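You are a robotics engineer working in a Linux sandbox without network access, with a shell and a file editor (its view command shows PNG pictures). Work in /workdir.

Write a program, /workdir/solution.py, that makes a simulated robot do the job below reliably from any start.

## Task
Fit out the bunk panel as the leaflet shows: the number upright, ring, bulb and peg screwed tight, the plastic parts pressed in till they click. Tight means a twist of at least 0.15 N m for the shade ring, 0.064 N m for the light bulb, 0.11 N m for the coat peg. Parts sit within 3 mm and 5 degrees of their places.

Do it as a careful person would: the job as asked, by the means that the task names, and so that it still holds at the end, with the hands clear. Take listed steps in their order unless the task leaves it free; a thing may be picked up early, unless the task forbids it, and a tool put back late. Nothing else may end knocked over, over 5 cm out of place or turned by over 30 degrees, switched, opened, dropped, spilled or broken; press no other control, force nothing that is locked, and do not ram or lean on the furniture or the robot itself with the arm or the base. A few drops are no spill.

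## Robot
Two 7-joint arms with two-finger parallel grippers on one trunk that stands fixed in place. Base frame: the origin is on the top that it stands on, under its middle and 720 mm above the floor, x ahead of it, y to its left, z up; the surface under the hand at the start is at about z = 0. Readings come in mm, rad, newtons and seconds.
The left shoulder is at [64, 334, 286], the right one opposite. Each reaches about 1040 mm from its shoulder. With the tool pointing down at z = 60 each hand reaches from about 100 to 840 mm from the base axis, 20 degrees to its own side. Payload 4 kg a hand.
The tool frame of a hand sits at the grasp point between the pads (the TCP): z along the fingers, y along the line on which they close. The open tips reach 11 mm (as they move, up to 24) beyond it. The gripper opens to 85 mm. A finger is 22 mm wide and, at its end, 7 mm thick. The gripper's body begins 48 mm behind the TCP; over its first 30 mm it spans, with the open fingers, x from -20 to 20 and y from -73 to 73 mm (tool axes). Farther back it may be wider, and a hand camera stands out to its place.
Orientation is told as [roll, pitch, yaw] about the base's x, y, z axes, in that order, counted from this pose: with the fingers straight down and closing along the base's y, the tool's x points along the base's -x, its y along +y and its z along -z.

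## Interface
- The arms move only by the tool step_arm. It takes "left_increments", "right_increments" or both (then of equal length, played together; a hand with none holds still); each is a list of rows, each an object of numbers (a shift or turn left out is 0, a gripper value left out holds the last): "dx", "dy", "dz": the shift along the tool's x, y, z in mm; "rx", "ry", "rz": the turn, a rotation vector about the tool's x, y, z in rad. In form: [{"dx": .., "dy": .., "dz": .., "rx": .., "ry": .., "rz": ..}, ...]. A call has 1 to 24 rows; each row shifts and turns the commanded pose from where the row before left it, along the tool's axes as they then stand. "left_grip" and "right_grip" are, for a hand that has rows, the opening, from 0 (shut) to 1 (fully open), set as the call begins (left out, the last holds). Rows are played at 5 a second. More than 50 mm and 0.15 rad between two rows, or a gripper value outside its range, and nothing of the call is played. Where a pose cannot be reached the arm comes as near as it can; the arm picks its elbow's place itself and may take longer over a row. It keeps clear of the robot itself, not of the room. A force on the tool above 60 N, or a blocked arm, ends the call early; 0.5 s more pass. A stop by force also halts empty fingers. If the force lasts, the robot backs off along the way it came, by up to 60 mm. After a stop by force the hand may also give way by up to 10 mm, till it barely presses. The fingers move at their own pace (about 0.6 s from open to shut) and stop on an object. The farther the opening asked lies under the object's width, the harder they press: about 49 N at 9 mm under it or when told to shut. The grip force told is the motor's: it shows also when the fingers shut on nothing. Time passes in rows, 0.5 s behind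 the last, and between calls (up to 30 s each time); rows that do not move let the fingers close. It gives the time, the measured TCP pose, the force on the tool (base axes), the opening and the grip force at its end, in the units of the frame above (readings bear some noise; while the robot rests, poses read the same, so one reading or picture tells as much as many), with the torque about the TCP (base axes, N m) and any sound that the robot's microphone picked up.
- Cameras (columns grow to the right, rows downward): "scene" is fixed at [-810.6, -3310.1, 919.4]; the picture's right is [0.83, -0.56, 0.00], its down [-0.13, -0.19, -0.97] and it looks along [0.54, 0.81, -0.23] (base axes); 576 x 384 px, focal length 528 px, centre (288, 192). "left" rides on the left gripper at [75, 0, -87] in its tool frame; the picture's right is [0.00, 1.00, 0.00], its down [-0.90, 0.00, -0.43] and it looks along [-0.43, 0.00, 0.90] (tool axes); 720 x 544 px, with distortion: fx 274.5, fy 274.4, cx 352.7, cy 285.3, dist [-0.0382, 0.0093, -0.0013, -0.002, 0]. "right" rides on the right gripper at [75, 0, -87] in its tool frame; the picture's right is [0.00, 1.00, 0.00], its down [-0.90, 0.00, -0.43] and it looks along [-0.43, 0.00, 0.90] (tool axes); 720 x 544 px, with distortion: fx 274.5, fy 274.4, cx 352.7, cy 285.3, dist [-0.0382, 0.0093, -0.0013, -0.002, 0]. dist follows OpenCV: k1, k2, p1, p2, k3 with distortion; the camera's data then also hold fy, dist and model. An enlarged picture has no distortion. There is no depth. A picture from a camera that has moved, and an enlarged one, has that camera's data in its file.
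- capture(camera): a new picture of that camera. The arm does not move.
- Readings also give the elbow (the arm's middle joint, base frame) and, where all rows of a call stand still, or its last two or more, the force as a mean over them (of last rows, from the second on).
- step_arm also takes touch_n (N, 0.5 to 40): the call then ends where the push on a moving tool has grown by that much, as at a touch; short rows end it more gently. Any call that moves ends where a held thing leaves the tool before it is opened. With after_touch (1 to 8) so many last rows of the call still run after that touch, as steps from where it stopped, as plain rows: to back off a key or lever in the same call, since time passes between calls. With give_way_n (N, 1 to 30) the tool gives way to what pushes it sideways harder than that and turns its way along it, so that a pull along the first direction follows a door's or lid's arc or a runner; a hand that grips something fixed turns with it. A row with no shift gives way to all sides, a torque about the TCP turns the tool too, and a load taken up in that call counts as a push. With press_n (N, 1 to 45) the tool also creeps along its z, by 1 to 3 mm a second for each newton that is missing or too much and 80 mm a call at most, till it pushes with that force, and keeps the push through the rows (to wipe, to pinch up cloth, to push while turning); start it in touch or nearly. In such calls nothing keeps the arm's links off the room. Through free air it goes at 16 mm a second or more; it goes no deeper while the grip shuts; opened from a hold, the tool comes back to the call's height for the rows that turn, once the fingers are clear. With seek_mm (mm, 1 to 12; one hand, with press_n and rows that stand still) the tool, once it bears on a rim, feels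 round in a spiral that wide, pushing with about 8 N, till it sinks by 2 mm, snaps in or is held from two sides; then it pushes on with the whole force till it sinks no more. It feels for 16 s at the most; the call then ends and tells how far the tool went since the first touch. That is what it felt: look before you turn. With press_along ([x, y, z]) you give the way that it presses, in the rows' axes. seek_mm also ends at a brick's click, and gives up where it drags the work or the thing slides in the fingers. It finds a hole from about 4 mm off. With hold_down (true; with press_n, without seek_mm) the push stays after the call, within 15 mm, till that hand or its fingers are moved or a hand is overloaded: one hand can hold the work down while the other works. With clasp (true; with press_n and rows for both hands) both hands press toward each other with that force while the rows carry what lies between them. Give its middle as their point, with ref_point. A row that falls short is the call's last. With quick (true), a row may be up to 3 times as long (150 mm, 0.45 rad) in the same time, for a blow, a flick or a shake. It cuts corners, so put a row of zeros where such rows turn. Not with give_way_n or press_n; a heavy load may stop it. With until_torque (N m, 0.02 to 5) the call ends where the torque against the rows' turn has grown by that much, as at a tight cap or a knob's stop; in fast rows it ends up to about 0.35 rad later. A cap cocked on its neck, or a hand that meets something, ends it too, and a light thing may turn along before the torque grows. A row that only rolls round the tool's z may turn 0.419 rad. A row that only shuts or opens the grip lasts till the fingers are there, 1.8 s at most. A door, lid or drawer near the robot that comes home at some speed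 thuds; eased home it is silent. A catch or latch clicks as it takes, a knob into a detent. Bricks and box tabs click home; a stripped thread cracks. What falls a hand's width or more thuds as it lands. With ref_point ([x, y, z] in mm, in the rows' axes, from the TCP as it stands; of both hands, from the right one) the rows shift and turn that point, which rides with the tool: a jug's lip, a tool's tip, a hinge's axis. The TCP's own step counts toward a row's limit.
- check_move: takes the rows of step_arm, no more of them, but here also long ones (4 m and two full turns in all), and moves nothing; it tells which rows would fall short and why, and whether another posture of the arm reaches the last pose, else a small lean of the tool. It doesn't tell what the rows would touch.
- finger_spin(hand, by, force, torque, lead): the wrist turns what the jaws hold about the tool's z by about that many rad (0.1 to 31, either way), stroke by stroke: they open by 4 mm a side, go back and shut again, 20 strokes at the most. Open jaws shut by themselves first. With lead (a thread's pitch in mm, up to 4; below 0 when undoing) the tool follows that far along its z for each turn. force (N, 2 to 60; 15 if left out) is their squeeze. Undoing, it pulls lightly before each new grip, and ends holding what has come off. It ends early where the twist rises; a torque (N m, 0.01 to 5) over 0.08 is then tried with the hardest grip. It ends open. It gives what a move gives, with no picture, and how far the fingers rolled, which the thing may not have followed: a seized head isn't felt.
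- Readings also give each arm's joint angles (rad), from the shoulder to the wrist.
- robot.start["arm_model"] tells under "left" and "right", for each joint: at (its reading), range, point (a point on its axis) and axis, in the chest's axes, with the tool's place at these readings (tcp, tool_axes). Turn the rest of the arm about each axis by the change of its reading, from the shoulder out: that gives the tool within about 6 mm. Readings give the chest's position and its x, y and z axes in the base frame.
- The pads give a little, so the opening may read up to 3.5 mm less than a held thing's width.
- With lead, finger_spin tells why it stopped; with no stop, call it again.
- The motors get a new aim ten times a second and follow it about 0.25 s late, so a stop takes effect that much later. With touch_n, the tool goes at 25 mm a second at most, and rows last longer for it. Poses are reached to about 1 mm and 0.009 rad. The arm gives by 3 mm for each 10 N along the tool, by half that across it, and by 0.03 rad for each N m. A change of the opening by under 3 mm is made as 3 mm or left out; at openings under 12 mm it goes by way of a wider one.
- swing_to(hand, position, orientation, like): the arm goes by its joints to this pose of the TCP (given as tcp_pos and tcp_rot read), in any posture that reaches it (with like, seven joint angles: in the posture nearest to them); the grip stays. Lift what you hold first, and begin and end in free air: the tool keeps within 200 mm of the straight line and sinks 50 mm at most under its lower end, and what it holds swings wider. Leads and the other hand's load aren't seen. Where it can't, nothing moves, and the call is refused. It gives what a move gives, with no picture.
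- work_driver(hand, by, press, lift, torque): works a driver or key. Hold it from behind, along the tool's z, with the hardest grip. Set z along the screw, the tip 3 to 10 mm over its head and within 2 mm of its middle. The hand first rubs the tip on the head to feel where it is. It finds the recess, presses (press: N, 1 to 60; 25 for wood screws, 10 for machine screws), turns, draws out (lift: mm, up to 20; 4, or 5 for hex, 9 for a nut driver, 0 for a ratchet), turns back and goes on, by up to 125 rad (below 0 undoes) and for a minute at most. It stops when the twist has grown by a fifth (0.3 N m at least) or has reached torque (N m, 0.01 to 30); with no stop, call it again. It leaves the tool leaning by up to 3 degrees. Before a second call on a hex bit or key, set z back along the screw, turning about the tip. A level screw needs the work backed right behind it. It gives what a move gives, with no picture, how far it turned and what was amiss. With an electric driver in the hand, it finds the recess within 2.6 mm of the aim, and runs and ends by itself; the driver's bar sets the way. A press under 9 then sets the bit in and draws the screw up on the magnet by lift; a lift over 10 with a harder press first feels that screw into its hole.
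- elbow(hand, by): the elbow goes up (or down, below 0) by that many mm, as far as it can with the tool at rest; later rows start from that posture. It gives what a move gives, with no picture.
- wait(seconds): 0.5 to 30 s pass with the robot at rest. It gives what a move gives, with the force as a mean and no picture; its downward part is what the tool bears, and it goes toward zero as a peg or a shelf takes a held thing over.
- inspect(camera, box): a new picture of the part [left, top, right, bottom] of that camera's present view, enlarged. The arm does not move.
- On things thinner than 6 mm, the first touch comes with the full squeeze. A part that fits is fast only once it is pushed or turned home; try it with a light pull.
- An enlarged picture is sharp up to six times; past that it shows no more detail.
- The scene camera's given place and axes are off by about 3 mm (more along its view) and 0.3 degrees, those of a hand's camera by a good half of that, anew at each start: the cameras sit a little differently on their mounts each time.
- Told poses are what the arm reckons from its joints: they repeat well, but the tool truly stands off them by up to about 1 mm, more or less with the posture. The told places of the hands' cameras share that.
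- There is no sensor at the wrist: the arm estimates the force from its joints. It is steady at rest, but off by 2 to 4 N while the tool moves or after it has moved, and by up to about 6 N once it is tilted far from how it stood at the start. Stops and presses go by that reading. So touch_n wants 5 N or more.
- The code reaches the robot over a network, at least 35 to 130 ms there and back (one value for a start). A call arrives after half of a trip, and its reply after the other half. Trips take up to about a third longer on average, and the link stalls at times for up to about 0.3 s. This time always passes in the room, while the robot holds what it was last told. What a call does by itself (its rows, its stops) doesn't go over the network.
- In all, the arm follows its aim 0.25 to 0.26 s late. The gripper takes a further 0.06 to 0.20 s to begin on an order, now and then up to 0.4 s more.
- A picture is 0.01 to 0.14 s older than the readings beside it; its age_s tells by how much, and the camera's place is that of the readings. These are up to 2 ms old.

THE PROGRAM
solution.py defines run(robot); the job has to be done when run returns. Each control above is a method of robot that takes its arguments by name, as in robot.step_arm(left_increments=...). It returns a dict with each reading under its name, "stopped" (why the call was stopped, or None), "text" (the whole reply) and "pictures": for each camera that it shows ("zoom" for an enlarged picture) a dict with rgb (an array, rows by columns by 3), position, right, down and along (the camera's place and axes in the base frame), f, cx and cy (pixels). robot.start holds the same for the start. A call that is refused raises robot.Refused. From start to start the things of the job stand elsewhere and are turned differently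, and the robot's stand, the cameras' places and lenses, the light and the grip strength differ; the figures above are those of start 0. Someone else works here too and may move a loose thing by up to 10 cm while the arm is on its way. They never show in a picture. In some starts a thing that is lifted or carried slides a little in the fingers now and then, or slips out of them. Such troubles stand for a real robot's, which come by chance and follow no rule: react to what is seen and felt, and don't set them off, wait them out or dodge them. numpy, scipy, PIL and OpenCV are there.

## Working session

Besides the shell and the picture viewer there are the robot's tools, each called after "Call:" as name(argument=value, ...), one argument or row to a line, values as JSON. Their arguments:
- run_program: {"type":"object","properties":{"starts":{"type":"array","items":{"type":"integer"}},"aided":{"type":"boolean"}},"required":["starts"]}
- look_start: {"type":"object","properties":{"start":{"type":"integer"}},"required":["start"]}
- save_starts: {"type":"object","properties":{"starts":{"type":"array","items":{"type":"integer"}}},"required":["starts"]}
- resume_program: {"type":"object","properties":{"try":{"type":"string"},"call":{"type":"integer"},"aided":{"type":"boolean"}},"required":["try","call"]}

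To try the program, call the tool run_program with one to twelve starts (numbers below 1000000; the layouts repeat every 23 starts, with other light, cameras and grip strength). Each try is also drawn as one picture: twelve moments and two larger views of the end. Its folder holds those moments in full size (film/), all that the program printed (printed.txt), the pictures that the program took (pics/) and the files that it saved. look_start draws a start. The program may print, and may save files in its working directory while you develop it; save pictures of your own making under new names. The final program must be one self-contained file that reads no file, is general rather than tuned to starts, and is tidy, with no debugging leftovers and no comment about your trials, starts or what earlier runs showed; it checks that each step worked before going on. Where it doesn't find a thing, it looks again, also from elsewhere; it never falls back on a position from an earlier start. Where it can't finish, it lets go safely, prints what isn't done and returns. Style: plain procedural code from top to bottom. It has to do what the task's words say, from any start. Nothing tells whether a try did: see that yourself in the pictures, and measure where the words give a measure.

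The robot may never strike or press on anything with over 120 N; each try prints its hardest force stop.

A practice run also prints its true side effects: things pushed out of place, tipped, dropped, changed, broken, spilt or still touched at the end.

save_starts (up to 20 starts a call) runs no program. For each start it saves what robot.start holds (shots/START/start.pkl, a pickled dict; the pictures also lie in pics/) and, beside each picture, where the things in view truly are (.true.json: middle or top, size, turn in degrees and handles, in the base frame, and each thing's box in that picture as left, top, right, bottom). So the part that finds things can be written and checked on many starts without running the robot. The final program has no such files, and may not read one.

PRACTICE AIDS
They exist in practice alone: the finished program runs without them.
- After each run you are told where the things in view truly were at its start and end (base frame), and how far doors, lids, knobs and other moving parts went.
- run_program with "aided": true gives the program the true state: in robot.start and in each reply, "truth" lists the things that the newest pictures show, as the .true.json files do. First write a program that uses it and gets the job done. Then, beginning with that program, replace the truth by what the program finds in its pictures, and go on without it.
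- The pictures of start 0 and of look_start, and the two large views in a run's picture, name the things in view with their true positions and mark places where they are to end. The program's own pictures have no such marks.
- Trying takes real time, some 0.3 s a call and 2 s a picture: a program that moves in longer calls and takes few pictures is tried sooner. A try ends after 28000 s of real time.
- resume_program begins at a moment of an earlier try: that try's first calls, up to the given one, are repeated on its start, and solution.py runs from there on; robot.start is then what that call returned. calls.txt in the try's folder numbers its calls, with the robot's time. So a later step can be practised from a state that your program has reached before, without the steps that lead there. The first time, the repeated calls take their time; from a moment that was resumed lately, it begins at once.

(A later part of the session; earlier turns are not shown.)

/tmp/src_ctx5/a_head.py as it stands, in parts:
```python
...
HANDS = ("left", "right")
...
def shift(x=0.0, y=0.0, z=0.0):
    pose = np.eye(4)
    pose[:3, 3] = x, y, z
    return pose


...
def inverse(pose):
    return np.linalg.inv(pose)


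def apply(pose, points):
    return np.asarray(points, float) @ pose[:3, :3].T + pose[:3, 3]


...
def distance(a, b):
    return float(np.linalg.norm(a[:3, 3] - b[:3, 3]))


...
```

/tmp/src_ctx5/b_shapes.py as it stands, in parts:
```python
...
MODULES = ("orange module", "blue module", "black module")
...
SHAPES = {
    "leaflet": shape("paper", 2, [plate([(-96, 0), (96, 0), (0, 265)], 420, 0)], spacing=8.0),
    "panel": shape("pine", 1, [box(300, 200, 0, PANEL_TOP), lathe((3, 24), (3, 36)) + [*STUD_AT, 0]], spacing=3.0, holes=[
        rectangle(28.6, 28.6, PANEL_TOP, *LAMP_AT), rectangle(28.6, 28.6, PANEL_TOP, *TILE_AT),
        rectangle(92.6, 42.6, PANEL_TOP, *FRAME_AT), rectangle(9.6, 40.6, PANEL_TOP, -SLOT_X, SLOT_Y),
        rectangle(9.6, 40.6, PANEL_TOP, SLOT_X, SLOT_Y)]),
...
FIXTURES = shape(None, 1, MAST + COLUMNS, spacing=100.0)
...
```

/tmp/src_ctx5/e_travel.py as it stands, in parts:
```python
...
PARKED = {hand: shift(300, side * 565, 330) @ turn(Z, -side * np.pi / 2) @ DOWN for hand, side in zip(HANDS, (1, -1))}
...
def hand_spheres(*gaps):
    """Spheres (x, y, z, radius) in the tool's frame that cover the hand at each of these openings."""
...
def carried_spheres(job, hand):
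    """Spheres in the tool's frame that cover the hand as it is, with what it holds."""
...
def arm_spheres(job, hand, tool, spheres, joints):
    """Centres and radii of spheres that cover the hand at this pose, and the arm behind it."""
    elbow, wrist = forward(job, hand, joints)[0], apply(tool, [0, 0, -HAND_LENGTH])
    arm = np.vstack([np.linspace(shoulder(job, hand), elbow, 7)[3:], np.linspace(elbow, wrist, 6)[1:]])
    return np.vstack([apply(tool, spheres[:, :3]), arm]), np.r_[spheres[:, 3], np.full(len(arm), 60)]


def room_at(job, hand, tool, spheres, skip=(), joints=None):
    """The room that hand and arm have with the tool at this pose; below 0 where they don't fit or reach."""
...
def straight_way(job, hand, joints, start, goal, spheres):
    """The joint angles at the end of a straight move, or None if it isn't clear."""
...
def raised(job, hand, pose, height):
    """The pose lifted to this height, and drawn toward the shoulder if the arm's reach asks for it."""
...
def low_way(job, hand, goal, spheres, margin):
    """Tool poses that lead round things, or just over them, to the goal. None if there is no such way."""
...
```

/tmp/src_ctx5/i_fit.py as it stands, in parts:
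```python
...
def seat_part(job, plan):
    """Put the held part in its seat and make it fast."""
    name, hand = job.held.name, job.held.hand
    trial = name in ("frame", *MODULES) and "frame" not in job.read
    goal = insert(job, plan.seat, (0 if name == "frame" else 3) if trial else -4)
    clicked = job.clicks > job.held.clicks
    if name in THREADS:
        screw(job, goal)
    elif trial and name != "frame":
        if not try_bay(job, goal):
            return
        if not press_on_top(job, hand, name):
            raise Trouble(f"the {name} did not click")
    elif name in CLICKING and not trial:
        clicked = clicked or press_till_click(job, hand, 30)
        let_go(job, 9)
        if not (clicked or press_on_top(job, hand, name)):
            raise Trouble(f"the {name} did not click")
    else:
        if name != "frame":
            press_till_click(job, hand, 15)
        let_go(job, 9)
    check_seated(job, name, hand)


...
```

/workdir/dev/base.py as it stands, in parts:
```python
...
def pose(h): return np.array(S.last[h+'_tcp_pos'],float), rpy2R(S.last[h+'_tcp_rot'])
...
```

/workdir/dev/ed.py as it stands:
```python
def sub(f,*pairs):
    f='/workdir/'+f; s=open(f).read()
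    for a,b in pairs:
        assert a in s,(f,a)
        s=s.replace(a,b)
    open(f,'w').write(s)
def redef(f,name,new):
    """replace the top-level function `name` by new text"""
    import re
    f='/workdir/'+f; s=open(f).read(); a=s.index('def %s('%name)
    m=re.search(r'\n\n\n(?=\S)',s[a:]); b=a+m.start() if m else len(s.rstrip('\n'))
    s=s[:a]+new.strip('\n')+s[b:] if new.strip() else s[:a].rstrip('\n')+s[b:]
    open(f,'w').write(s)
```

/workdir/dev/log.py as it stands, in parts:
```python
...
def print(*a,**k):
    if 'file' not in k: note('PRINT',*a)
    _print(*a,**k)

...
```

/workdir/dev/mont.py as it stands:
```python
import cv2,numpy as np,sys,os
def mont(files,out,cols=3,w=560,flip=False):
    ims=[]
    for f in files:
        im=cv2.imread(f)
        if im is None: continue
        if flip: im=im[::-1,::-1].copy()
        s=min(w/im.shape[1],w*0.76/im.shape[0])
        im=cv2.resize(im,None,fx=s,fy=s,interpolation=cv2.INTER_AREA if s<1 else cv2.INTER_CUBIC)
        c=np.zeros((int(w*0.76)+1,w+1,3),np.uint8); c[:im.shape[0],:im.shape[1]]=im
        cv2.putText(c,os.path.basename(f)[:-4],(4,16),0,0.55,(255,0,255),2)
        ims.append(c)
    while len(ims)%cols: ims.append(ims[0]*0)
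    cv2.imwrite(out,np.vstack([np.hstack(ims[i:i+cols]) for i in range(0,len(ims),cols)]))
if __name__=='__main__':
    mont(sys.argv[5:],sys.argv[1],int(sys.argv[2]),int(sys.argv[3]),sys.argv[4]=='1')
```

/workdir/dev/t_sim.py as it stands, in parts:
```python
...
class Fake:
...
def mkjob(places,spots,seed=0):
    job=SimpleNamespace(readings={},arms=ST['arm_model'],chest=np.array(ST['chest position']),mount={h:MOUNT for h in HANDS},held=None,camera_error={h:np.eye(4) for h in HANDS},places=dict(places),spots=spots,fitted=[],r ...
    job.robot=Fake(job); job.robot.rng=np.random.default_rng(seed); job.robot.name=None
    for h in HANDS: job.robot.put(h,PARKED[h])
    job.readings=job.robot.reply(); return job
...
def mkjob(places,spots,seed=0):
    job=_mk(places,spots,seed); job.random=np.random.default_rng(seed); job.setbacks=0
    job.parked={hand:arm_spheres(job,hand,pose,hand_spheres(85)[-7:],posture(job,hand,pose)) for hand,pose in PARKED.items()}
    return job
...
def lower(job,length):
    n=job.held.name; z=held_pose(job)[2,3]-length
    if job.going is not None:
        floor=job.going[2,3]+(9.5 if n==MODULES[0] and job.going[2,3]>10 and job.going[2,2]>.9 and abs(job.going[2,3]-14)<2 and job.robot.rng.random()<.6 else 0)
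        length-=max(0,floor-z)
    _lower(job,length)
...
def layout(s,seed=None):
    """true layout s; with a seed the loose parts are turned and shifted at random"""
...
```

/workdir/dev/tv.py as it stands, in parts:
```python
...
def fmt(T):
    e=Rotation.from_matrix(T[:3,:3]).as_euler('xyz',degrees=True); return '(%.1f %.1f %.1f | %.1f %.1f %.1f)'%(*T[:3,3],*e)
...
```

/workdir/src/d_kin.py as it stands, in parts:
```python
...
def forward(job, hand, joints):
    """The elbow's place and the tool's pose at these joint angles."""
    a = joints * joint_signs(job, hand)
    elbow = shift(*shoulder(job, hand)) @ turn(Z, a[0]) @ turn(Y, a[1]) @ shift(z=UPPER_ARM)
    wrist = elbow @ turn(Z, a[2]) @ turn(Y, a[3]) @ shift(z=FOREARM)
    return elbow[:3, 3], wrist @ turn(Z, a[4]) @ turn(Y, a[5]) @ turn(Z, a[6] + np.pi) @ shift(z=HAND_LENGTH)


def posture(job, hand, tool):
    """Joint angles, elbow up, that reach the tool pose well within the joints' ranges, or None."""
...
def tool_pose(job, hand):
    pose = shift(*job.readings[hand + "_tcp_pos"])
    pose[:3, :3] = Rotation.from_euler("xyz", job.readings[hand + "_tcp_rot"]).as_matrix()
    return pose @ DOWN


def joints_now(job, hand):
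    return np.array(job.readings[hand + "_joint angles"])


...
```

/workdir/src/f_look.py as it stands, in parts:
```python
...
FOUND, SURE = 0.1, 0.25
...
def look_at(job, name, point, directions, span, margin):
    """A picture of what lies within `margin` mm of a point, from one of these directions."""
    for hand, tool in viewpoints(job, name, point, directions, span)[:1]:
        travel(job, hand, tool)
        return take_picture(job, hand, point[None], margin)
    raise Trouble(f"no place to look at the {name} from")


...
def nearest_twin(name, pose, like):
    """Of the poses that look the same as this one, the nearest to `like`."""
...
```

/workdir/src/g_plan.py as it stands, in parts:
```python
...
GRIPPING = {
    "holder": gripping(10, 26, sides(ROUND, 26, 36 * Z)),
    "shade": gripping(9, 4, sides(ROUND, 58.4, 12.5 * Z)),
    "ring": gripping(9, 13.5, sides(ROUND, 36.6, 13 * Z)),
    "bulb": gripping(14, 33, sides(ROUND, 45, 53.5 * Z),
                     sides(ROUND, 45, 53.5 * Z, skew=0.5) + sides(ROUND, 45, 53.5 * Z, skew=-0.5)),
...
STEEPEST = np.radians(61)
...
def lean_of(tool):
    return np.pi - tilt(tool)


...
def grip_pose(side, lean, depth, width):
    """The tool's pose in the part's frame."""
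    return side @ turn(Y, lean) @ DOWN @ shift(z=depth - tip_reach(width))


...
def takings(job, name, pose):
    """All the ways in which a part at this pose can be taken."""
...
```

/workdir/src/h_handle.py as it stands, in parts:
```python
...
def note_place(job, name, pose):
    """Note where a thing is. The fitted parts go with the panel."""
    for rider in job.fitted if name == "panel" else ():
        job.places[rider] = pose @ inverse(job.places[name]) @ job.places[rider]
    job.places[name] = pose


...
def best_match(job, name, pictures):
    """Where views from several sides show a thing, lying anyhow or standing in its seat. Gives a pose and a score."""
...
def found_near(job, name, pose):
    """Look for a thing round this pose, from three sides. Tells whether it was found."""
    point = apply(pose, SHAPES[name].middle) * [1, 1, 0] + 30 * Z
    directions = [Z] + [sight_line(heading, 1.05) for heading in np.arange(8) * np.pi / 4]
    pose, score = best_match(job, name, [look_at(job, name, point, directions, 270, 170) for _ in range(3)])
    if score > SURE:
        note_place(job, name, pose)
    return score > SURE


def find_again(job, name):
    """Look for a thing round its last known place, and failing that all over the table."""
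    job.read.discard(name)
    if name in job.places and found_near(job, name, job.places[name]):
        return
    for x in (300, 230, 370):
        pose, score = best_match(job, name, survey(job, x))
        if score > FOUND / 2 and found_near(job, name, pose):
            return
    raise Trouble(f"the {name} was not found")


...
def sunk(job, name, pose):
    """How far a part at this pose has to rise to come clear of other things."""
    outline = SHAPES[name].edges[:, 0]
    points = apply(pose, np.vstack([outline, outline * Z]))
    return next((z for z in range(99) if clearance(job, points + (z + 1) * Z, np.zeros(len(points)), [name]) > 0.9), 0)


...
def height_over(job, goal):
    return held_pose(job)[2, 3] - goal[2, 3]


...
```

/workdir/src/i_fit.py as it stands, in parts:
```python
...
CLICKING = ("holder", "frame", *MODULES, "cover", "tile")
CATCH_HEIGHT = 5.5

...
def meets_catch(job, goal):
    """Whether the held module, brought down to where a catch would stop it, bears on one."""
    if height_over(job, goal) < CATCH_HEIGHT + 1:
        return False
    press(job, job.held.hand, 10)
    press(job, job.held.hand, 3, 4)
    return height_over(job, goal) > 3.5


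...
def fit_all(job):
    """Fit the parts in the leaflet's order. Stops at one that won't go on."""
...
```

```bash
cd /workdir && n=$(grep -n "===== frame" runs/021_start49/log.txt | sed -n 2p | cut -d: -f1); sed -n "$((n-22)),$((n+6))p" runs/021_start49/log.txt | sed "s/{'head pan.*//" | cut -c1-230; ls runs/021_start49/*frame*.jpg
```

```text
[225 614]     step_arm r 3 {'right_grip': 0.235} -> [218.8, -59.7, 43.9] F [-0.6, -2.5, -0.1] M [0.28, -0.16, 0.01] gap 32.1 44.9   
[226 616]     . step_arm r 5 {} -> [218.9, -60.7, 78.8] F [-0.7, -2.5, 1.8] M [0.33, -0.13, 0.04] gap 32.1 44.6  part(261.9 -75.4 35.6 | -0.2 -0.6 149.8)  
[226 616] low_way 14 poses z 79 79 79 57 58 83 83 89 89 89 89 89 88 77 cpu 0.1
[227 619]     . step_arm r 12 {} -> [342.8, 159.4, 77.2] F [-0.5, -2.1, 1.9] M [0.27, -0.05, 0.05] gap 32.1 44.9  part(42.3 48.8 34.8 | 0.0 -0.1 180.0)  
[228 620]     . step_arm r 1 {} -> [341.5, 158.5, 77.0] F [-0.2, -1.9, 1.0] M [0.24, 0.07, -0.02] gap 32.1 44.8  part(43.2 47.5 34.6 | 0.0 -0.1 180.0)  
[229 620]     . picture r f 671
[229 620] measure_held orange module agree 0.95 change in tool (-0.0 0.1 -0.0 | -0.2 -0.0 0.4) cpu 0.0
[230 620]     . picture r f 264
[230 620] measure_base panel agree 0.79 change (1.1 1.6 1.1 | 0.3 -0.0 0.1) cpu 0.1
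[230 620] measure_base panel agree 0.83 change (0.3 -0.3 -0.3 | -0.1 -0.2 0.0) cpu 0.1
[231 621]     . step_arm r 2 {} -> [343.1, 157.6, 72.4] F [-0.8, -1.5, 0.3] M [0.19, -0.04, 0.06] gap 32.1 44.6  part(43.4 48.2 28.8 | -0.2 0.4 179.9)  
[232 623]     step_arm r 5 {'touch_n': 7} -> [342.9, 158.1, 61.1] F [-0.3, 1.7, 1.8] M [0.33, -0.32, 0.01] gap 32.1 44.9  part(42.5 48.0 17.5 | -0.2 -0.0 179.9)  
[233 624]     . step_arm r 5 {} -> [342.6, 157.8, 85.6] F [0.0, -2.6, 0.0] M [0.33, -0.08, 0.06] gap 32.1 44.7  part(43.1 47.7 42.0 | -0.2 0.3 179.9)  
[233 624] low_way 14 poses z 86 90 90 90 90 90 90 84 84 59 57 57 57 56 cpu 0.2
[234 628]     . step_arm r 13 {} -> [219.5, -60.4, 55.5] F [0.2, -1.3, 1.1] M [0.2, -0.12, -0.02] gap 32.1 44.4  part(260.3 -76.7 10.8 | 0.3 -0.3 149.6)  
[235 628]     . step_arm r 1 {} -> [219.1, -59.1, 55.9] F [-0.1, -2.1, 1.0] M [0.31, -0.15, -0.04] gap 32.1 45.2  part(258.9 -77.0 11.2 | 0.3 -0.4 149.6)  
[236 628]     . picture r f 747
[236 628] measure_held orange module agree 0.90 change in tool (-0.6 0.0 0.8 | 0.1 0.2 -0.3) cpu 0.1
[237 629]     . step_arm r 2 {} -> [219.0, -59.1, 50.2] F [-0.8, -0.8, 0.9] M [0.14, -0.24, -0.04] gap 32.1 44.0  part(259.8 -77.3 4.7 | 0.0 -0.3 149.4)  
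[238 630]     step_arm r 3 {'touch_n': 6} -> [218.9, -59.3, 44.4] F [0.8, -0.6, 1.2] M [0.09, 0.08, 0.0] gap 32.1 44.8  part(259.9 -77.4 -1.1 | 0.0 -0.3 149.4)  
[239 632]     step_arm r 3 {'right_grip': 0.589} -> [218.9, -59.3, 44.4] F [0.7, -0.6, 1.4] M [0.09, 0.1, -0.01] gap 49.7 0.0   
[240 633]     . step_arm r 5 {} -> [219.8, -59.1, 109.4] F [0.0, -1.9, 0.3] M [0.21, -0.02, -0.05] gap 49.7 0.1   
[240 633] ===== frame
[241 640]     . swing_to r 0 {} -> [343.2, 143.7, 110.0] F [0.2, -2.4, 1.0] M [0.34, -0.09, -0.06] gap 49.7 0.1   
[242 641]     . step_arm r 1 {} -> [344.2, 144.0, 109.7] F [-0.9, -1.8, 2.7] M [0.27, -0.22, 0.01] gap 49.7 0.0   
[243 641]     . picture r f 760
[243 641] seen_again frame False agree 0.53 (343.6 128.5 10.6 | -0.0 0.3 90.3) -> (343.6 128.5 10.6 | -0.0 0.3 90.3) cpu 0.3
[244 644]     . step_arm r 4 {} -> [416.5, 128.8, 212.5] F [-0.9, -2.3, 1.5] M [0.34, -0.29, 0.12] gap 49.7 0.1   
[245 644]     . picture r f 413
runs/021_start49/o183_seen_frame.jpg
runs/021_start49/o190_base_frame.jpg
runs/021_start49/o190_held_frame.jpg
runs/021_start49/o191_base_frame.jpg
runs/021_start49/o196_seated_frame.jpg
runs/021_start49/o243_seen_frame.jpg
runs/021_start49/o390_seen_frame.jpg
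```

```bash
cd /workdir && python3 dev/mont.py v/a.png 2 700 0 runs/021_start49/o196_seated_frame.jpg runs/021_start49/o243_seen_frame.jpg; grep -h "part(4[0-9]\.[0-9] 4[0-9]\.[0-9] [12][0-9]" runs/021_start*/log.txt | grep touch_n | sed "s/{'head pan.*//" | sed 's/.*\] F/F/' | cut -c1-170
```

```text
F [0.2, 2.3, 0.6] M [-0.1, 0.0, 0.03] gap 32.0 44.7  part(42.5 47.8 17.4 | 0.1 0.2 0.1)  
F [0.4, -0.5, -1.6] M [-0.01, -0.29, -0.06] gap 32.0 44.9  part(42.7 47.8 21.8 | -0.1 -0.2 0.1) stopped in row 5 (right hand): touch 
F [-1.4, 0.7, 0.7] M [-0.09, -0.08, 0.0] gap 32.0 46.8  part(43.3 48.2 24.1 | 0.3 0.1 -0.2) stopped in row 5 (right hand): touch 
F [-0.3, 1.7, 1.8] M [0.33, -0.32, 0.01] gap 32.1 44.9  part(42.5 48.0 17.5 | -0.2 -0.0 179.9)  
F [-2.4, 1.1, 1.6] M [-0.36, -0.3, -0.01] gap 31.8 45.1  part(43.1 47.6 24.3 | 0.1 -0.2 179.9) stopped in row 5 (left hand): touch 
F [0.5, -2.2, -2.5] M [0.44, 0.01, -0.16] gap 32.0 57.7  part(43.2 47.8 23.6 | -0.2 0.0 -179.9) stopped in row 5 (left hand): touch 
F [0.9, -1.0, 1.6] M [0.19, 0.19, 0.12] gap 32.0 58.9  part(43.4 48.3 16.7 | 0.2 0.1 -0.1)  
F [0.9, -0.1, 1.8] M [0.04, 0.12, 0.07] gap 32.0 58.9  part(43.1 47.7 25.8 | -0.1 0.2 -0.0) stopped in row 4 (left hand): touch 
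F [-0.5, 0.1, 1.5] M [-0.06, -0.14, -0.15] gap 31.9 50.6  part(42.6 48.3 24.8 | -0.0 0.2 0.1) stopped in row 5 (right hand): touch 
F [0.8, -0.2, 0.5] M [0.1, 0.17, -0.13] gap 31.9 49.5  part(41.9 48.1 23.1 | 0.0 -0.6 179.6) stopped in row 5 (right hand): touch 
```

View /workdir/v/a.png

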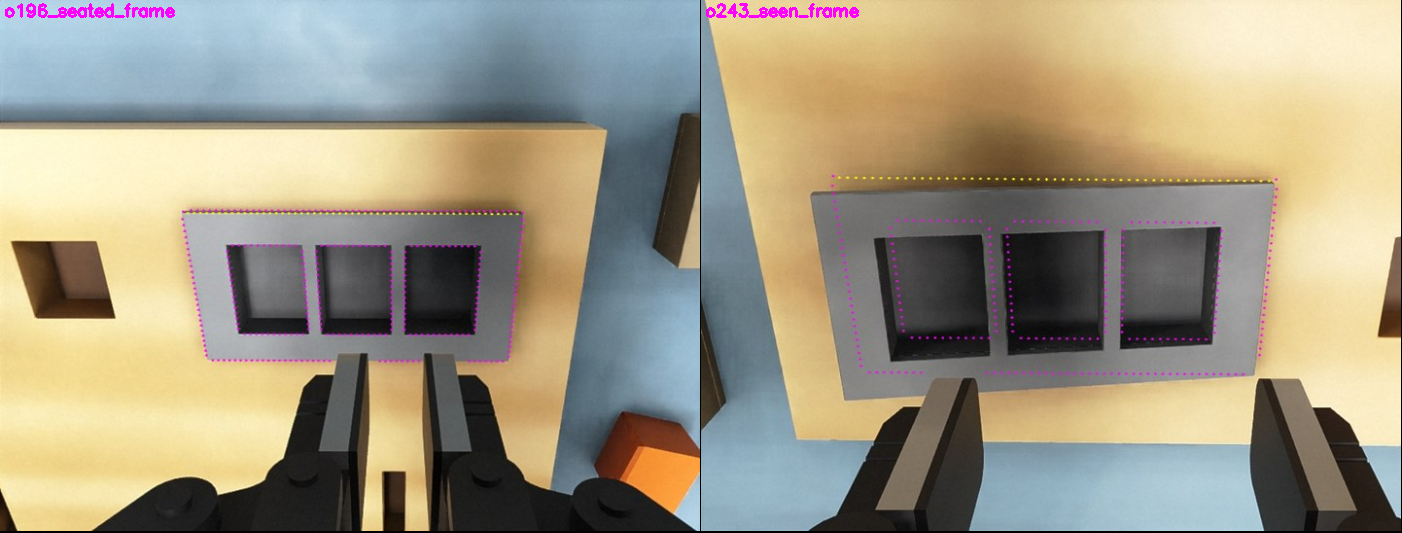

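```bash
cd /workdir && cat > /tmp/ed5.py <<'E'
exec(open('/workdir/dev/ed.py').read())
sub('src/h_handle.py',("    outline = SHAPES[name].edges[:, 0]\n","    outline = np.vstack([SHAPES[name].edges[:, 0], SHAPES[name].corners])\n"),
('''    pose, score = best_match(job, name, [look_at(job, name, point, directions, 270, 170) for _ in range(3)])
    if score > SURE:
        note_place(job, name, pose)
''','''    found, score = best_match(job, name, [look_at(job, name, point, directions, 270, 170) for _ in range(3)])
    if score > SURE:
        note_place(job, name, nearest_twin(name, found, pose))
'''),("    job.read.discard(name)\n","    if name != \"frame\":\n        job.read.discard(name)\n"))
sub('src/i_fit.py',("CATCH_HEIGHT = 5.5","CATCH_HEIGHT = 4.0"),("    return height_over(job, goal) > 3.5\n","    return height_over(job, goal) > 2\n"))
E
python3 /tmp/ed5.py; export OMP_NUM_THREADS=1; (timeout 560 python3 dev/t_sim.py 0 1 2 3 4 6 7 8 9 10 > /tmp/s1.txt 2>&1 &  timeout 560 python3 dev/t_sim.py 11 12 13 15 18 19 21 22 5 > /tmp/s2.txt 2>&1; wait); cut -c1-250 /tmp/s1.txt /tmp/s2.txt
```

```text
0 cpu 22 sim 1040 high 146 takes 23 {'rrt100': 1, 'LADENorafly170': 1, 'LADENblufly130': 1} {} All parts are fitted.
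1 cpu 26 sim 1153 high 141 takes 25 {'hit-6(blue module)': 1, 'hit-8(blue module)': 1, 'hit-9(blue module)': 1, 'hit-10(blue module)': 1, 'hit-11(blue module)': 1, 'hit-12(blue module)': 1, 'hit-13(blue module)': 1, 'hit-14(blue module)': 1, 'hit-17(
2 cpu 134 sim 1417 high 106 takes 33 {'rrt100': 31, 'LADENblafly130': 1, 'LADENpegfly130': 1} {'no clear way for the right arm.': 14} Not fitted: tile, left bra
3 cpu 25 sim 1017 high 130 takes 21 {'LADENorafly130': 1, 'LADENblufly130': 1} {} All parts are fitted.
4 cpu 27 sim 1085 high 106 takes 22 {'rrt100': 1, 'LADENblafly130': 1} {} All parts are fitted.
6 cpu 26 sim 1006 high 141 takes 22 {'LADENpegfly170': 1} {} All parts are fitted.
7 cpu 28 sim 829 high 91 takes 13 {} {'no way to take the blue module.': 14} Not fitted: blue module, b
8 cpu 26 sim 1108 high 129 takes 25 {'LADENblufly130': 1, 'rrt100': 1} {} All parts are fitted.
9 cpu 32 sim 1077 high 126 takes 22 {'LADENorafly100': 1, 'short(peg)': 1} {} All parts are fitted.
10 cpu 37 sim 1061 high 107 takes 23 {'LADENorafly130': 1} {} All parts are fitted.
11 cpu 24 sim 937 high 310 takes 18 {'LADENbulfly130': 1, 'LADENpegfly340': 1} {} All parts are fitted.
12 cpu 31 sim 1127 high 259 takes 26 {'hit-3(holder)': 1, 'hit-5(holder)': 2, 'hit-6(holder)': 1} {} All parts are fitted.
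13 cpu 29 sim 1167 high 294 takes 25 {'rrt100': 1} {} All parts are fitted.
15 cpu 35 sim 1342 high 265 takes 33 {'LADENorarrt100': 1} {} Not fitted: frame, orange 
18 cpu 23 sim 1056 high 191 takes 21 {'LADENbulfly220': 1, 'rrt100': 1, 'short(black module)': 1} {} All parts are fitted.
19 cpu 30 sim 1108 high 277 takes 24 {'LADENblufly170': 1, 'rrt100': 1, 'LADENpegfly100': 1} {} All parts are fitted.
21 cpu 109 sim 591 high 75 takes 7 {} {'no clear way for the left arm.': 13} Not fitted: frame, orange 
22 cpu 36 sim 1407 high 74 takes 31 {'rrt100': 2} {} Not fitted: frame, orange 
5 cpu 51 sim 866 high 146 takes 17 {'LADENblufly170': 1, 'LADENblafly170': 1} {'no way to take the peg.': 14} Not fitted: peg, tile, lef
```

```bash
cd /workdir && cat /tmp/d2.py; cat > /tmp/d3.py <<'E'
exec(open('/workdir/dev/t_sim.py').read())
import traceback,copy
s,_,seed=sys.argv[1].partition(':'); pl,spots=layout(int(s),int(seed or 0))
job=mkjob(pl,spots,int(seed or 0)+int(s)); job.trace=[]
def dump(tag):
    pickle.dump(({k:v for k,v in vars(job).items() if k not in('robot',)},job.robot.q,job.robot.gap),open('/tmp/state_%s.pkl'%sys.argv[1],'wb'))
_travel=travel
def travel(job,hand,goal):
    q0=joints_now(job,hand); n=len(job.robot.bad); T0=tool_pose(job,hand)
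    try: _travel(job,hand,goal)
    except Trouble as e:
        print('FAIL',e,job.robot.name,job.held and job.held.name,'\n from',fmt(T0),q0,'\n now',fmt(tool_pose(job,hand)),joints_now(job,hand),'\n to',fmt(goal),posture(job,hand,goal),'room',room_at(job,hand,goal,carried_spheres(job,hand)),room_at(job,hand,tool_pose(job,hand),carried_spheres(job,hand),joints=joints_now(job,hand)))
        print([f.name for f in traceback.extract_stack()][1:-1]); job.goal=goal; job.hand=hand; dump(''); sys.exit()
_chk=Fake.check
def check(s,h,q):
    n=len(s.bad); _chk(s,h,q)
    if len(s.bad)>n and 'hit' in sys.argv:
        print(s.bad[-1],[f.name for f in traceback.extract_stack()][1:-1],fmt(forward(job,h,q)[1]),q,s.gap[h]); dump(''); sys.exit()
Fake.check=check
_ps=plan_staging
def plan_staging(job,name,pose):
    r=_ps(job,name,pose)
    if r is None:
        print('NOPLAN',name,fmt(pose),len(takings(job,name,pose))); dump(''); sys.exit()
    return r
fit_all(job); print(job.trace,job.robot.bad,fmt(job.places['panel']))
E
cat >> /tmp/ed6.py <<'E'
exec(open('/workdir/dev/ed.py').read())
sub('dev/t_sim.py',("n==MODULES[0] and job.going[2,3]>10 and job.going[2,2]>.9 and abs(job.going[2,3]-14)<2 and job.robot.rng.random()<.6","n==MODULES[0] and job.going[2,3]>10 and job.going[2,2]>.9 and ('frame' in job.read or job.robot.rng.random()<.5)"))
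E
python3 /tmp/ed6.py; export OMP_NUM_THREADS=1; ( (for a in "2" "7" "1 hit" "15"; do echo "== $a"; python3 /tmp/d3.py $a; done) > /tmp/s1.txt 2>&1 & (for a in "21" "12 hit" "22"; do echo "== $a"; python3 /tmp/d3.py $a; done) > /tmp/s2.txt 2>&1; wait); cut -c1-420 /tmp/s1.txt /tmp/s2.txt
```

```text
exec(open('/workdir/dev/t_sim.py').read())
import traceback,builtins
class L(list):
    seen=set()
    def append(s,x):
        list.append(s,x)
        if x.startswith(('hit','short')):
            st='>'.join(f.name for f in traceback.extract_stack()[3:-2] if f.name not in('call','play','step_arm','move','<genexpr>'))
            if st+x[:3] not in s.seen:
                s.seen.add(st+x[:3]); j=J[0]
                h=[h for h in HANDS if distance(forward(j,h,j.robot.q[h])[1],PARKED[h])>20]
                builtins.print(x,st,[(a,fmt(forward(j,a,j.robot.q[a])[1]),j.robot.q[a]) for a in h])
J=[None]; _m=mkjob
def mkjob(*a):
    J[0]=_m(*a); J[0].robot.bad=L(); L.seen.clear(); return J[0]
for a in sys.argv[1:]:
    s,_,seed=a.partition(':'); job=dry(*layout(int(s),int(seed or 0)),seed=int(seed or 0)+int(s),tag=a); print(job.trace)
== 2
FAIL no clear way for the right arm tile tile 
 from (22.1 -235.5 49.7 | -180.0 45.0 178.4) [2.81 0.79 0.06 2.43 0.33 0.7  0.02] 
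 now (22.1 -235.5 49.7 | -180.0 45.0 178.4) [2.81 0.79 0.06 2.43 0.33 0.7  0.02] 
 to (350.0 -294.2 41.1 | -180.0 45.0 30.0) [ 0.29  0.95 -0.    1.66  0.17  1.31  0.12] room 26.33281686455456 17.09636636076283
['fit_all', 'fit', 'set_down', 'bring_down', 'line_up', 'line_up']
== 7
NOPLAN blue module (87.7 -25.7 13.3 | 101.1 90.0 -157.2) 0
== 1 hit
hit-6(blue module) ['fit_all', 'fit', 'set_down', 'bring_down', 'line_up', 'line_up', 'travel', 'travel', 'creep', 'play', 'call', 'step_arm'] (384.0 -120.3 42.6 | 179.9 -60.0 0.0) [ 1.79  1.12  0.52  1.81  1.22  0.63 -2.69] 32
== 15
['holR0/0', 'shaR0/0', 'rinR0/0', 'bulR41/30', 'bulR0/0', 'fraR30/30', 'fraR0/0', 'oraL0/0', 'oraR30/60', 'oraR0/0', 'fraL0/0', 'oraR0/0', 'bluL15/15', 'bluL30/60', 'bluR0/0', 'blaL30/60', 'blaR0/0', 'covR0/0', 'pegR37/45', 'pegL0/0', 'tilR0/0', 'lefR0/0', 'rigR0/0', 'ledR0/0'] ['LADENorarrt100'] (310.9 -87.0 -2.6 | -0.2 0.2 -91.5)
== 21
FAIL no clear way for the left arm orange module None 
 from (300.0 565.0 330.0 | -180.0 0.0 90.0) [-0.77  0.07  0.    1.71 -0.    1.36 -0.8 ] 
 now (300.0 565.0 330.0 | -180.0 0.0 90.0) [-0.77  0.07  0.    1.71 -0.    1.36 -0.8 ] 
 to (215.8 -263.0 54.8 | 180.0 -60.0 -30.0) [ 1.74  1.02  0.    1.77 -1.43 -0.96  0.4 ] room 8.777970791806112 40.0
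['fit_all', 'fit', 'approach']
== 12 hit
hit-3(holder) ['fit_all', 'fit', 'seat_part', 'bring_down', 'line_up', 'line_up', 'travel', 'travel', 'creep', 'play', 'call', 'step_arm'] (132.3 -196.7 171.6 | 179.9 -0.0 -19.8) [ 1.43  0.64 -0.    1.4  -0.    1.1  -1.09] 26
== 22
['holR0/0', 'shaL0/0', 'rinL0/0', 'bulR0/0', 'fraL0/0', 'oraR15/15', 'oraL45/45', 'oraR0/0', 'bluL45/45', 'bluL0/0', 'blaR0/0', 'covL0/0', 'covL0/0', 'pegL23/23', 'pegL37/45', 'pegL0/0', 'tilR0/0', 'lefL15/15', 'rigL15/15', 'ledL0/0'] ['rrt100', 'rrt100', 'rrt100', 'rrt100'] (292.2 102.3 -2.2 | -0.2 0.2 -89.9)
```

```bash
cd /workdir && cat > /tmp/d4.py <<'E'
exec(open('/workdir/dev/t_sim.py').read())
def load(tag):
    d,q,gap=pickle.load(open('/tmp/state_%s.pkl'%tag,'rb')); job=SimpleNamespace(**d); job.robot=Fake(job); job.robot.q=q; job.robot.gap=gap; job.robot.name=None; job.robot.rng=np.random.default_rng(0); return job
if 'd4' in sys.argv[0]:
  for tag in ('2','21'):
    job=load(tag); hand,goal=job.hand,job.goal; spheres,start=carried_spheres(job,hand),tool_pose(job,hand)
    for h in (0,70,100,130,170,220):
        up=raised(job,hand,start,h); first=straight_way(job,hand,joints_now(job,hand),start,up,spheres)
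        over=raised(job,hand,goal,h); last=posture(job,hand,over)
        print(tag,h,'up',up[:3,3],first, None if first is None else round(room_at(job,hand,up,spheres,joints=first)),'over',over[:3,3],last is not None and straight_way(job,hand,last,over,goal,spheres) is not None,round(room_at(job,hand,over,spheres)))
    p=low_way(job,hand,goal,spheres,14); print(None if p is None else p[:,:3,3].round())
  job=load('7'); name='blue module'; pose=job.places[name]; how=GRIPPING[name]
  for side,width in how.all_sides:
    for hand,lean in product(HANDS,np.radians(np.arange(-180,180,15))):
        tool=pose@grip_pose(side,lean,0,width)
        if abs(tool[2,1])>.3 or lean_of(tool)>STEEPEST or posture(job,hand,tool) is None: continue
        sp=hand_spheres(round(width),round(width+9)); r=[room_at(job,hand,t,sp,[name]) for t in (tool,tool@shift(z=-65),shift(z=65)@tool)]
        if r[0]>-5: print(hand,width,fmt(tool),np.round(r))
E
OMP_NUM_THREADS=1 python3 /tmp/d4.py; grep "approach blue" runs/021_start53/log.txt | cut -c1-220
```

```text
2 0 up [  22.06 -235.5    49.74] [2.81 0.79 0.06 2.43 0.33 0.7  0.02] 17 over [ 349.99 -294.18   41.12] True 26
2 70 up [  22.06 -235.5    70.  ] [2.81 0.72 0.05 2.43 0.31 0.77 0.04] 17 over [ 349.99 -294.18   70.  ] True 19
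2 100 up [  22.06 -235.5   100.  ] [2.8  0.61 0.04 2.42 0.29 0.88 0.08] 17 over [ 349.99 -294.18  100.  ] True 27
2 130 up [  22.06 -235.5   130.  ] [2.79 0.5  0.03 2.4  0.28 1.   0.11] 17 over [ 349.99 -294.18  130.  ] True 36
2 170 up [  22.06 -235.5   170.  ] [2.79 0.37 0.03 2.37 0.26 1.17 0.16] 2 over [ 349.99 -294.18  170.  ] True 40
2 220 up [  22.06 -235.5   220.  ] [2.79 0.22 0.02 2.3  0.24 1.37 0.21] -18 over [ 349.99 -294.18  220.  ] True 40
None
21 0 up [300. 565. 330.] [-0.77  0.07  0.    1.71 -0.    1.36 -0.8 ] 40 over [ 215.83 -262.95   54.78] True 9
21 70 up [300. 565. 330.] [-0.77  0.07  0.    1.71 -0.    1.36 -0.8 ] 40 over [ 215.83 -262.95   70.  ] True 8
21 100 up [300. 565. 330.] [-0.77  0.07  0.    1.71 -0.    1.36 -0.8 ] 40 over [ 215.83 -262.95  100.  ] True 1
21 130 up [300. 565. 330.] [-0.77  0.07  0.    1.71 -0.    1.36 -0.8 ] 40 over [ 215.83 -262.95  130.  ] True -4
21 170 up [300. 565. 330.] [-0.77  0.07  0.    1.71 -0.    1.36 -0.8 ] 40 over [ 215.83 -262.95  170.  ] True -4
21 220 up [300. 565. 330.] [-0.77  0.07  0.    1.71 -0.    1.36 -0.8 ] 40 over [ 215.83 -262.95  220.  ] True -12
[[ 300.  565.  330.]
 [ 327.  538.  330.]
 [ 355.  510.  305.]
 [ 382.  483.  280.]
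 [ 409.  455.  255.]
 [ 407.  431.  230.]
 [ 405.  407.  205.]
 [ 432.  379.  180.]
 [ 429.  355.  155.]
 [ 457.  328.  130.]
 [ 454.  303.  138.]
 [ 452.  279.  163.]
 [ 449.  255.  173.]
 [ 447.  230.  198.]
 [ 444.  206.  223.]
 [ 442.  182.  223.]
 [ 439.  157.  223.]
 [ 437.  133.  223.]
 [ 435.  108.  223.]
 [ 432.   84.  223.]
 [ 430.   60.  223.]
 [ 427.   35.  223.]
 [ 425.   11.  198.]
 [ 422.  -13.  173.]
 [ 390.  -35.  148.]
 [ 357.  -56.  151.]
 [ 325.  -77.  176.]
 [ 293.  -99.  201.]
 [ 290. -123.  226.]
 [ 288. -147.  251.]
 [ 285. -172.  276.]
 [ 283. -196.  301.]
 [ 251. -217.  326.]
 [ 248. -242.  351.]
 [ 216. -263.  351.]]
left 30 (90.7 -9.7 36.4 | -180.0 -15.0 -168.3) [ 0. 12. -3.]
left 30 (96.4 -8.6 34.0 | -180.0 -30.0 -168.3) [ 9. 29. -1.]
left 30 (101.3 -7.5 30.2 | -180.0 -45.0 -168.3) [21. 36. -1.]
left 30 (105.0 -6.8 25.2 | -180.0 -60.0 -168.3) [11. 27.  1.]
right 30 (90.7 -9.7 36.4 | -180.0 -15.0 -168.3) [ 0. 12. -3.]
right 30 (96.4 -8.6 34.0 | -180.0 -30.0 -168.3) [ 9. 29. -1.]
right 30 (101.3 -7.5 30.2 | -180.0 -45.0 -168.3) [21. 24. -1.]
right 30 (105.0 -6.8 25.2 | -180.0 -60.0 -168.3) [11. 27.  1.]
left 30 (90.7 -9.7 36.4 | -180.0 -15.0 -168.3) [ 0. 12. -3.]
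left 30 (96.4 -8.6 34.0 | -180.0 -30.0 -168.3) [ 9. 29. -1.]
left 30 (101.3 -7.5 30.2 | -180.0 -45.0 -168.3) [21. 36. -1.]
left 30 (105.0 -6.8 25.2 | -180.0 -60.0 -168.3) [11. 27.  1.]
right 30 (90.7 -9.7 36.4 | -180.0 -15.0 -168.3) [ 0. 12. -3.]
right 30 (96.4 -8.6 34.0 | -180.0 -30.0 -168.3) [ 9. 29. -1.]
right 30 (101.3 -7.5 30.2 | -180.0 -45.0 -168.3) [21. 24. -1.]
right 30 (105.0 -6.8 25.2 | -180.0 -60.0 -168.3) [11. 27.  1.]
left 30 (101.3 -7.5 30.2 | 180.0 45.0 11.7) [10. 36. -1.]
left 30 (96.4 -8.6 34.0 | 180.0 30.0 11.7) [ 9. 29. -1.]
left 30 (90.7 -9.7 36.4 | 180.0 15.0 11.7) [ 0. 12. -3.]
right 30 (101.3 -7.5 30.2 | 180.0 45.0 11.7) [10. 24. -1.]
right 30 (96.4 -8.6 34.0 | 180.0 30.0 11.7) [ 9. 29. -1.]
right 30 (90.7 -9.7 36.4 | 180.0 15.0 11.7) [ 0. 12. -3.]
left 30 (101.3 -7.5 30.2 | 180.0 45.0 11.7) [10. 36. -1.]
left 30 (96.4 -8.6 34.0 | 180.0 30.0 11.7) [ 9. 29. -1.]
left 30 (90.7 -9.7 36.4 | 180.0 15.0 11.7) [ 0. 12. -3.]
right 30 (101.3 -7.5 30.2 | 180.0 45.0 11.7) [10. 24. -1.]
right 30 (96.4 -8.6 34.0 | 180.0 30.0 11.7) [ 9. 29. -1.]
right 30 (90.7 -9.7 36.4 | 180.0 15.0 11.7) [ 0. 12. -3.]
[285 704] approach blue module right cost 5.0 open 46 lean 30/30 base None from (81.7 4.0 12.8 | 38.0 -89.8 63.2) to (205.0 0.0 12.0 | 180.0 -90.0 0.0) cpu 3.2
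[298 727] approach blue module right cost 4.9 open 48 lean 30/60 base None from (204.8 -0.3 12.9 | 70.3 -89.9 109.9) to (160.0 -60.0 0.0 | 0.0 0.0 -30.0) cpu 1.3
[314 751] approach blue module right cost 4.5 open 48 lean 30/60 base None from (204.5 -0.8 12.9 | -106.8 89.8 -106.5) to (160.0 -60.0 0.0 | 0.0 0.0 150.0) cpu 1.9
[334 796] approach blue module left cost 3.5 open 48 lean 0/0 base panel from (161.1 -60.5 0.5 | 0.1 0.1 150.0) to (347.2 134.3 14.1 | -0.1 0.3 87.9) cpu 0.6
```

```bash
cd /workdir && cat > /tmp/d5.py <<'E'
exec(open('/tmp/d4.py').read())
job=load('1'); h='left' if distance(forward(job,'left',job.robot.q['left'])[1],PARKED['left'])>20 else 'right'
q=job.robot.q[h]; T=forward(job,h,q)[1]; sp=hand_spheres(32); c,r=arm_spheres(job,h,T,sp,q)
print(h,q,posture(job,h,T),room_at(job,h,T,sp),room_at(job,h,T,sp,joints=q), 'elbow',forward(job,h,q)[0])
for k,(m,p) in [('fix',(FIXTURES,np.eye(4)))]+[(k,(SHAPES[k],p)) for k,p in job.places.items()]:
    l=apply(inverse(p),c); d=np.min([(l@b.planes[:,:3].T+b.planes[:,3]).max(1)-r for b in m.solids],axis=0)
    if d.min()<10: print(k,d.min(),d.argmin(),len(d),c[d.argmin()])
t=time.time()
for _ in range(200): room_at(job,h,T,sp,joints=q)
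print((time.time()-t)/200)
E
OMP_NUM_THREADS=1 python3 /tmp/d5.py; grep -v "^\[.*    \. " runs/022*/log.txt | cut -c1-220 | head -30
```

```text
left [ 1.79  1.12  0.52  1.81  1.22  0.63 -2.69] [ 1.45  1.04  0.    1.81 -1.62 -1.04  0.34] 31.188233265529277 -6.202695235254332 elbow [-21.46 -40.21 468.35]
fix -6.202695235254332 71 78 [ -7.9   21.51 437.93]
0.00035466551780700685
[8 29] [ 1.108  0.744 -0.218  1.299  0.168  1.112  2.794] [191.1, 78.8, 596.9] (249.8 -200.1 150.3 | 179.9 0.3 122.8)
[9 30]     elbow l 0 {'by': 300} -> [249.7, -200.1, 150.0] F [-2.2, -1.6, 0.7] M [0.26, -0.22, -0.14] gap 85.2 0.1   
[9 30] [ 1.11   0.744 -0.218  1.299  0.168  1.114  2.793] [191.0, 78.1, 596.0] (249.7 -200.1 150.0 | 179.9 0.3 122.9) None
[9 30] time: 30.2
left_tcp_pos: [249.7, -200.1, 150.0]
left_tcp_rot: [0.002, -0.005, -0.997]
left_wrist_force: [-2.2, -1.6, 0.7]
left_torque: [0.26, -0.22, -0.14]
left_finger_gap: 85.2
left_grip_force: 0.1
left_joint angles: [1.11, 0.744, -0.218, 1.299, 0.168, 1.114, 2.793]
left_elbow: [191.0, 78.1, 596.0]
[10 33] [ 0.747  1.494 -1.995  1.285  1.618  1.991  3.061] [376.9, 56.1, 324.1] (249.0 -199.2 150.7 | -180.0 0.4 67.9)
[11 34]     elbow l 0 {'by': 300} -> [248.6, -199.1, 150.3] F [-2.9, 0.3, -0.4] M [0.05, -0.23, 0.09] gap 85.2 0.0   
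[11 34] [ 0.74   1.48  -1.969  1.285  1.595  1.97   3.061] [377.9, 57.9, 329.9] (248.6 -199.1 150.3 | -180.0 0.4 67.9) [ 1.22641046e+00  7.32166183e-01  0.00000000e+00  1.29766418e+00
  1.28584910e-16  1.11176229e+00 -2.36800311e+00]
[11 34] time: 34.1
left_tcp_pos: [248.6, -199.1, 150.3]
left_tcp_rot: [0.0, -0.007, -1.956]
left_wrist_force: [-2.9, 0.3, -0.4]
left_torque: [0.05, -0.23, 0.09]
left_finger_gap: 85.2
left_grip_force: 0.0
left_joint angles: [0.74, 1.48, -1.969, 1.285, 1.595, 1.97, 3.061]
left_elbow: [377.9, 57.9, 329.9]
left
[12 39] [ 0.689  1.211 -1.503  1.267  1.21   1.618  0.686] [369.3, 88.7, 440.1] (250.6 -200.1 150.4 | 179.9 0.1 -151.2)
[13 42]     elbow l 0 {'by': 300} -> [250.2, -200.2, 150.1] F [-0.1, -0.4, -0.8] M [0.08, -0.06, 0.02] gap 85.2 0.0   
[13 42] [ 1.108  0.749 -0.22   1.29   0.168  1.124  1.299] [192.1, 77.0, 595.0] (250.2 -200.2 150.1 | 179.9 0.1 -151.3) [1.22641046e+00 7.32166183e-01 0.00000000e+00 1.29766418e+00
 1.28584910e-16 1.11176229e+00 1.41518219e+00]
```

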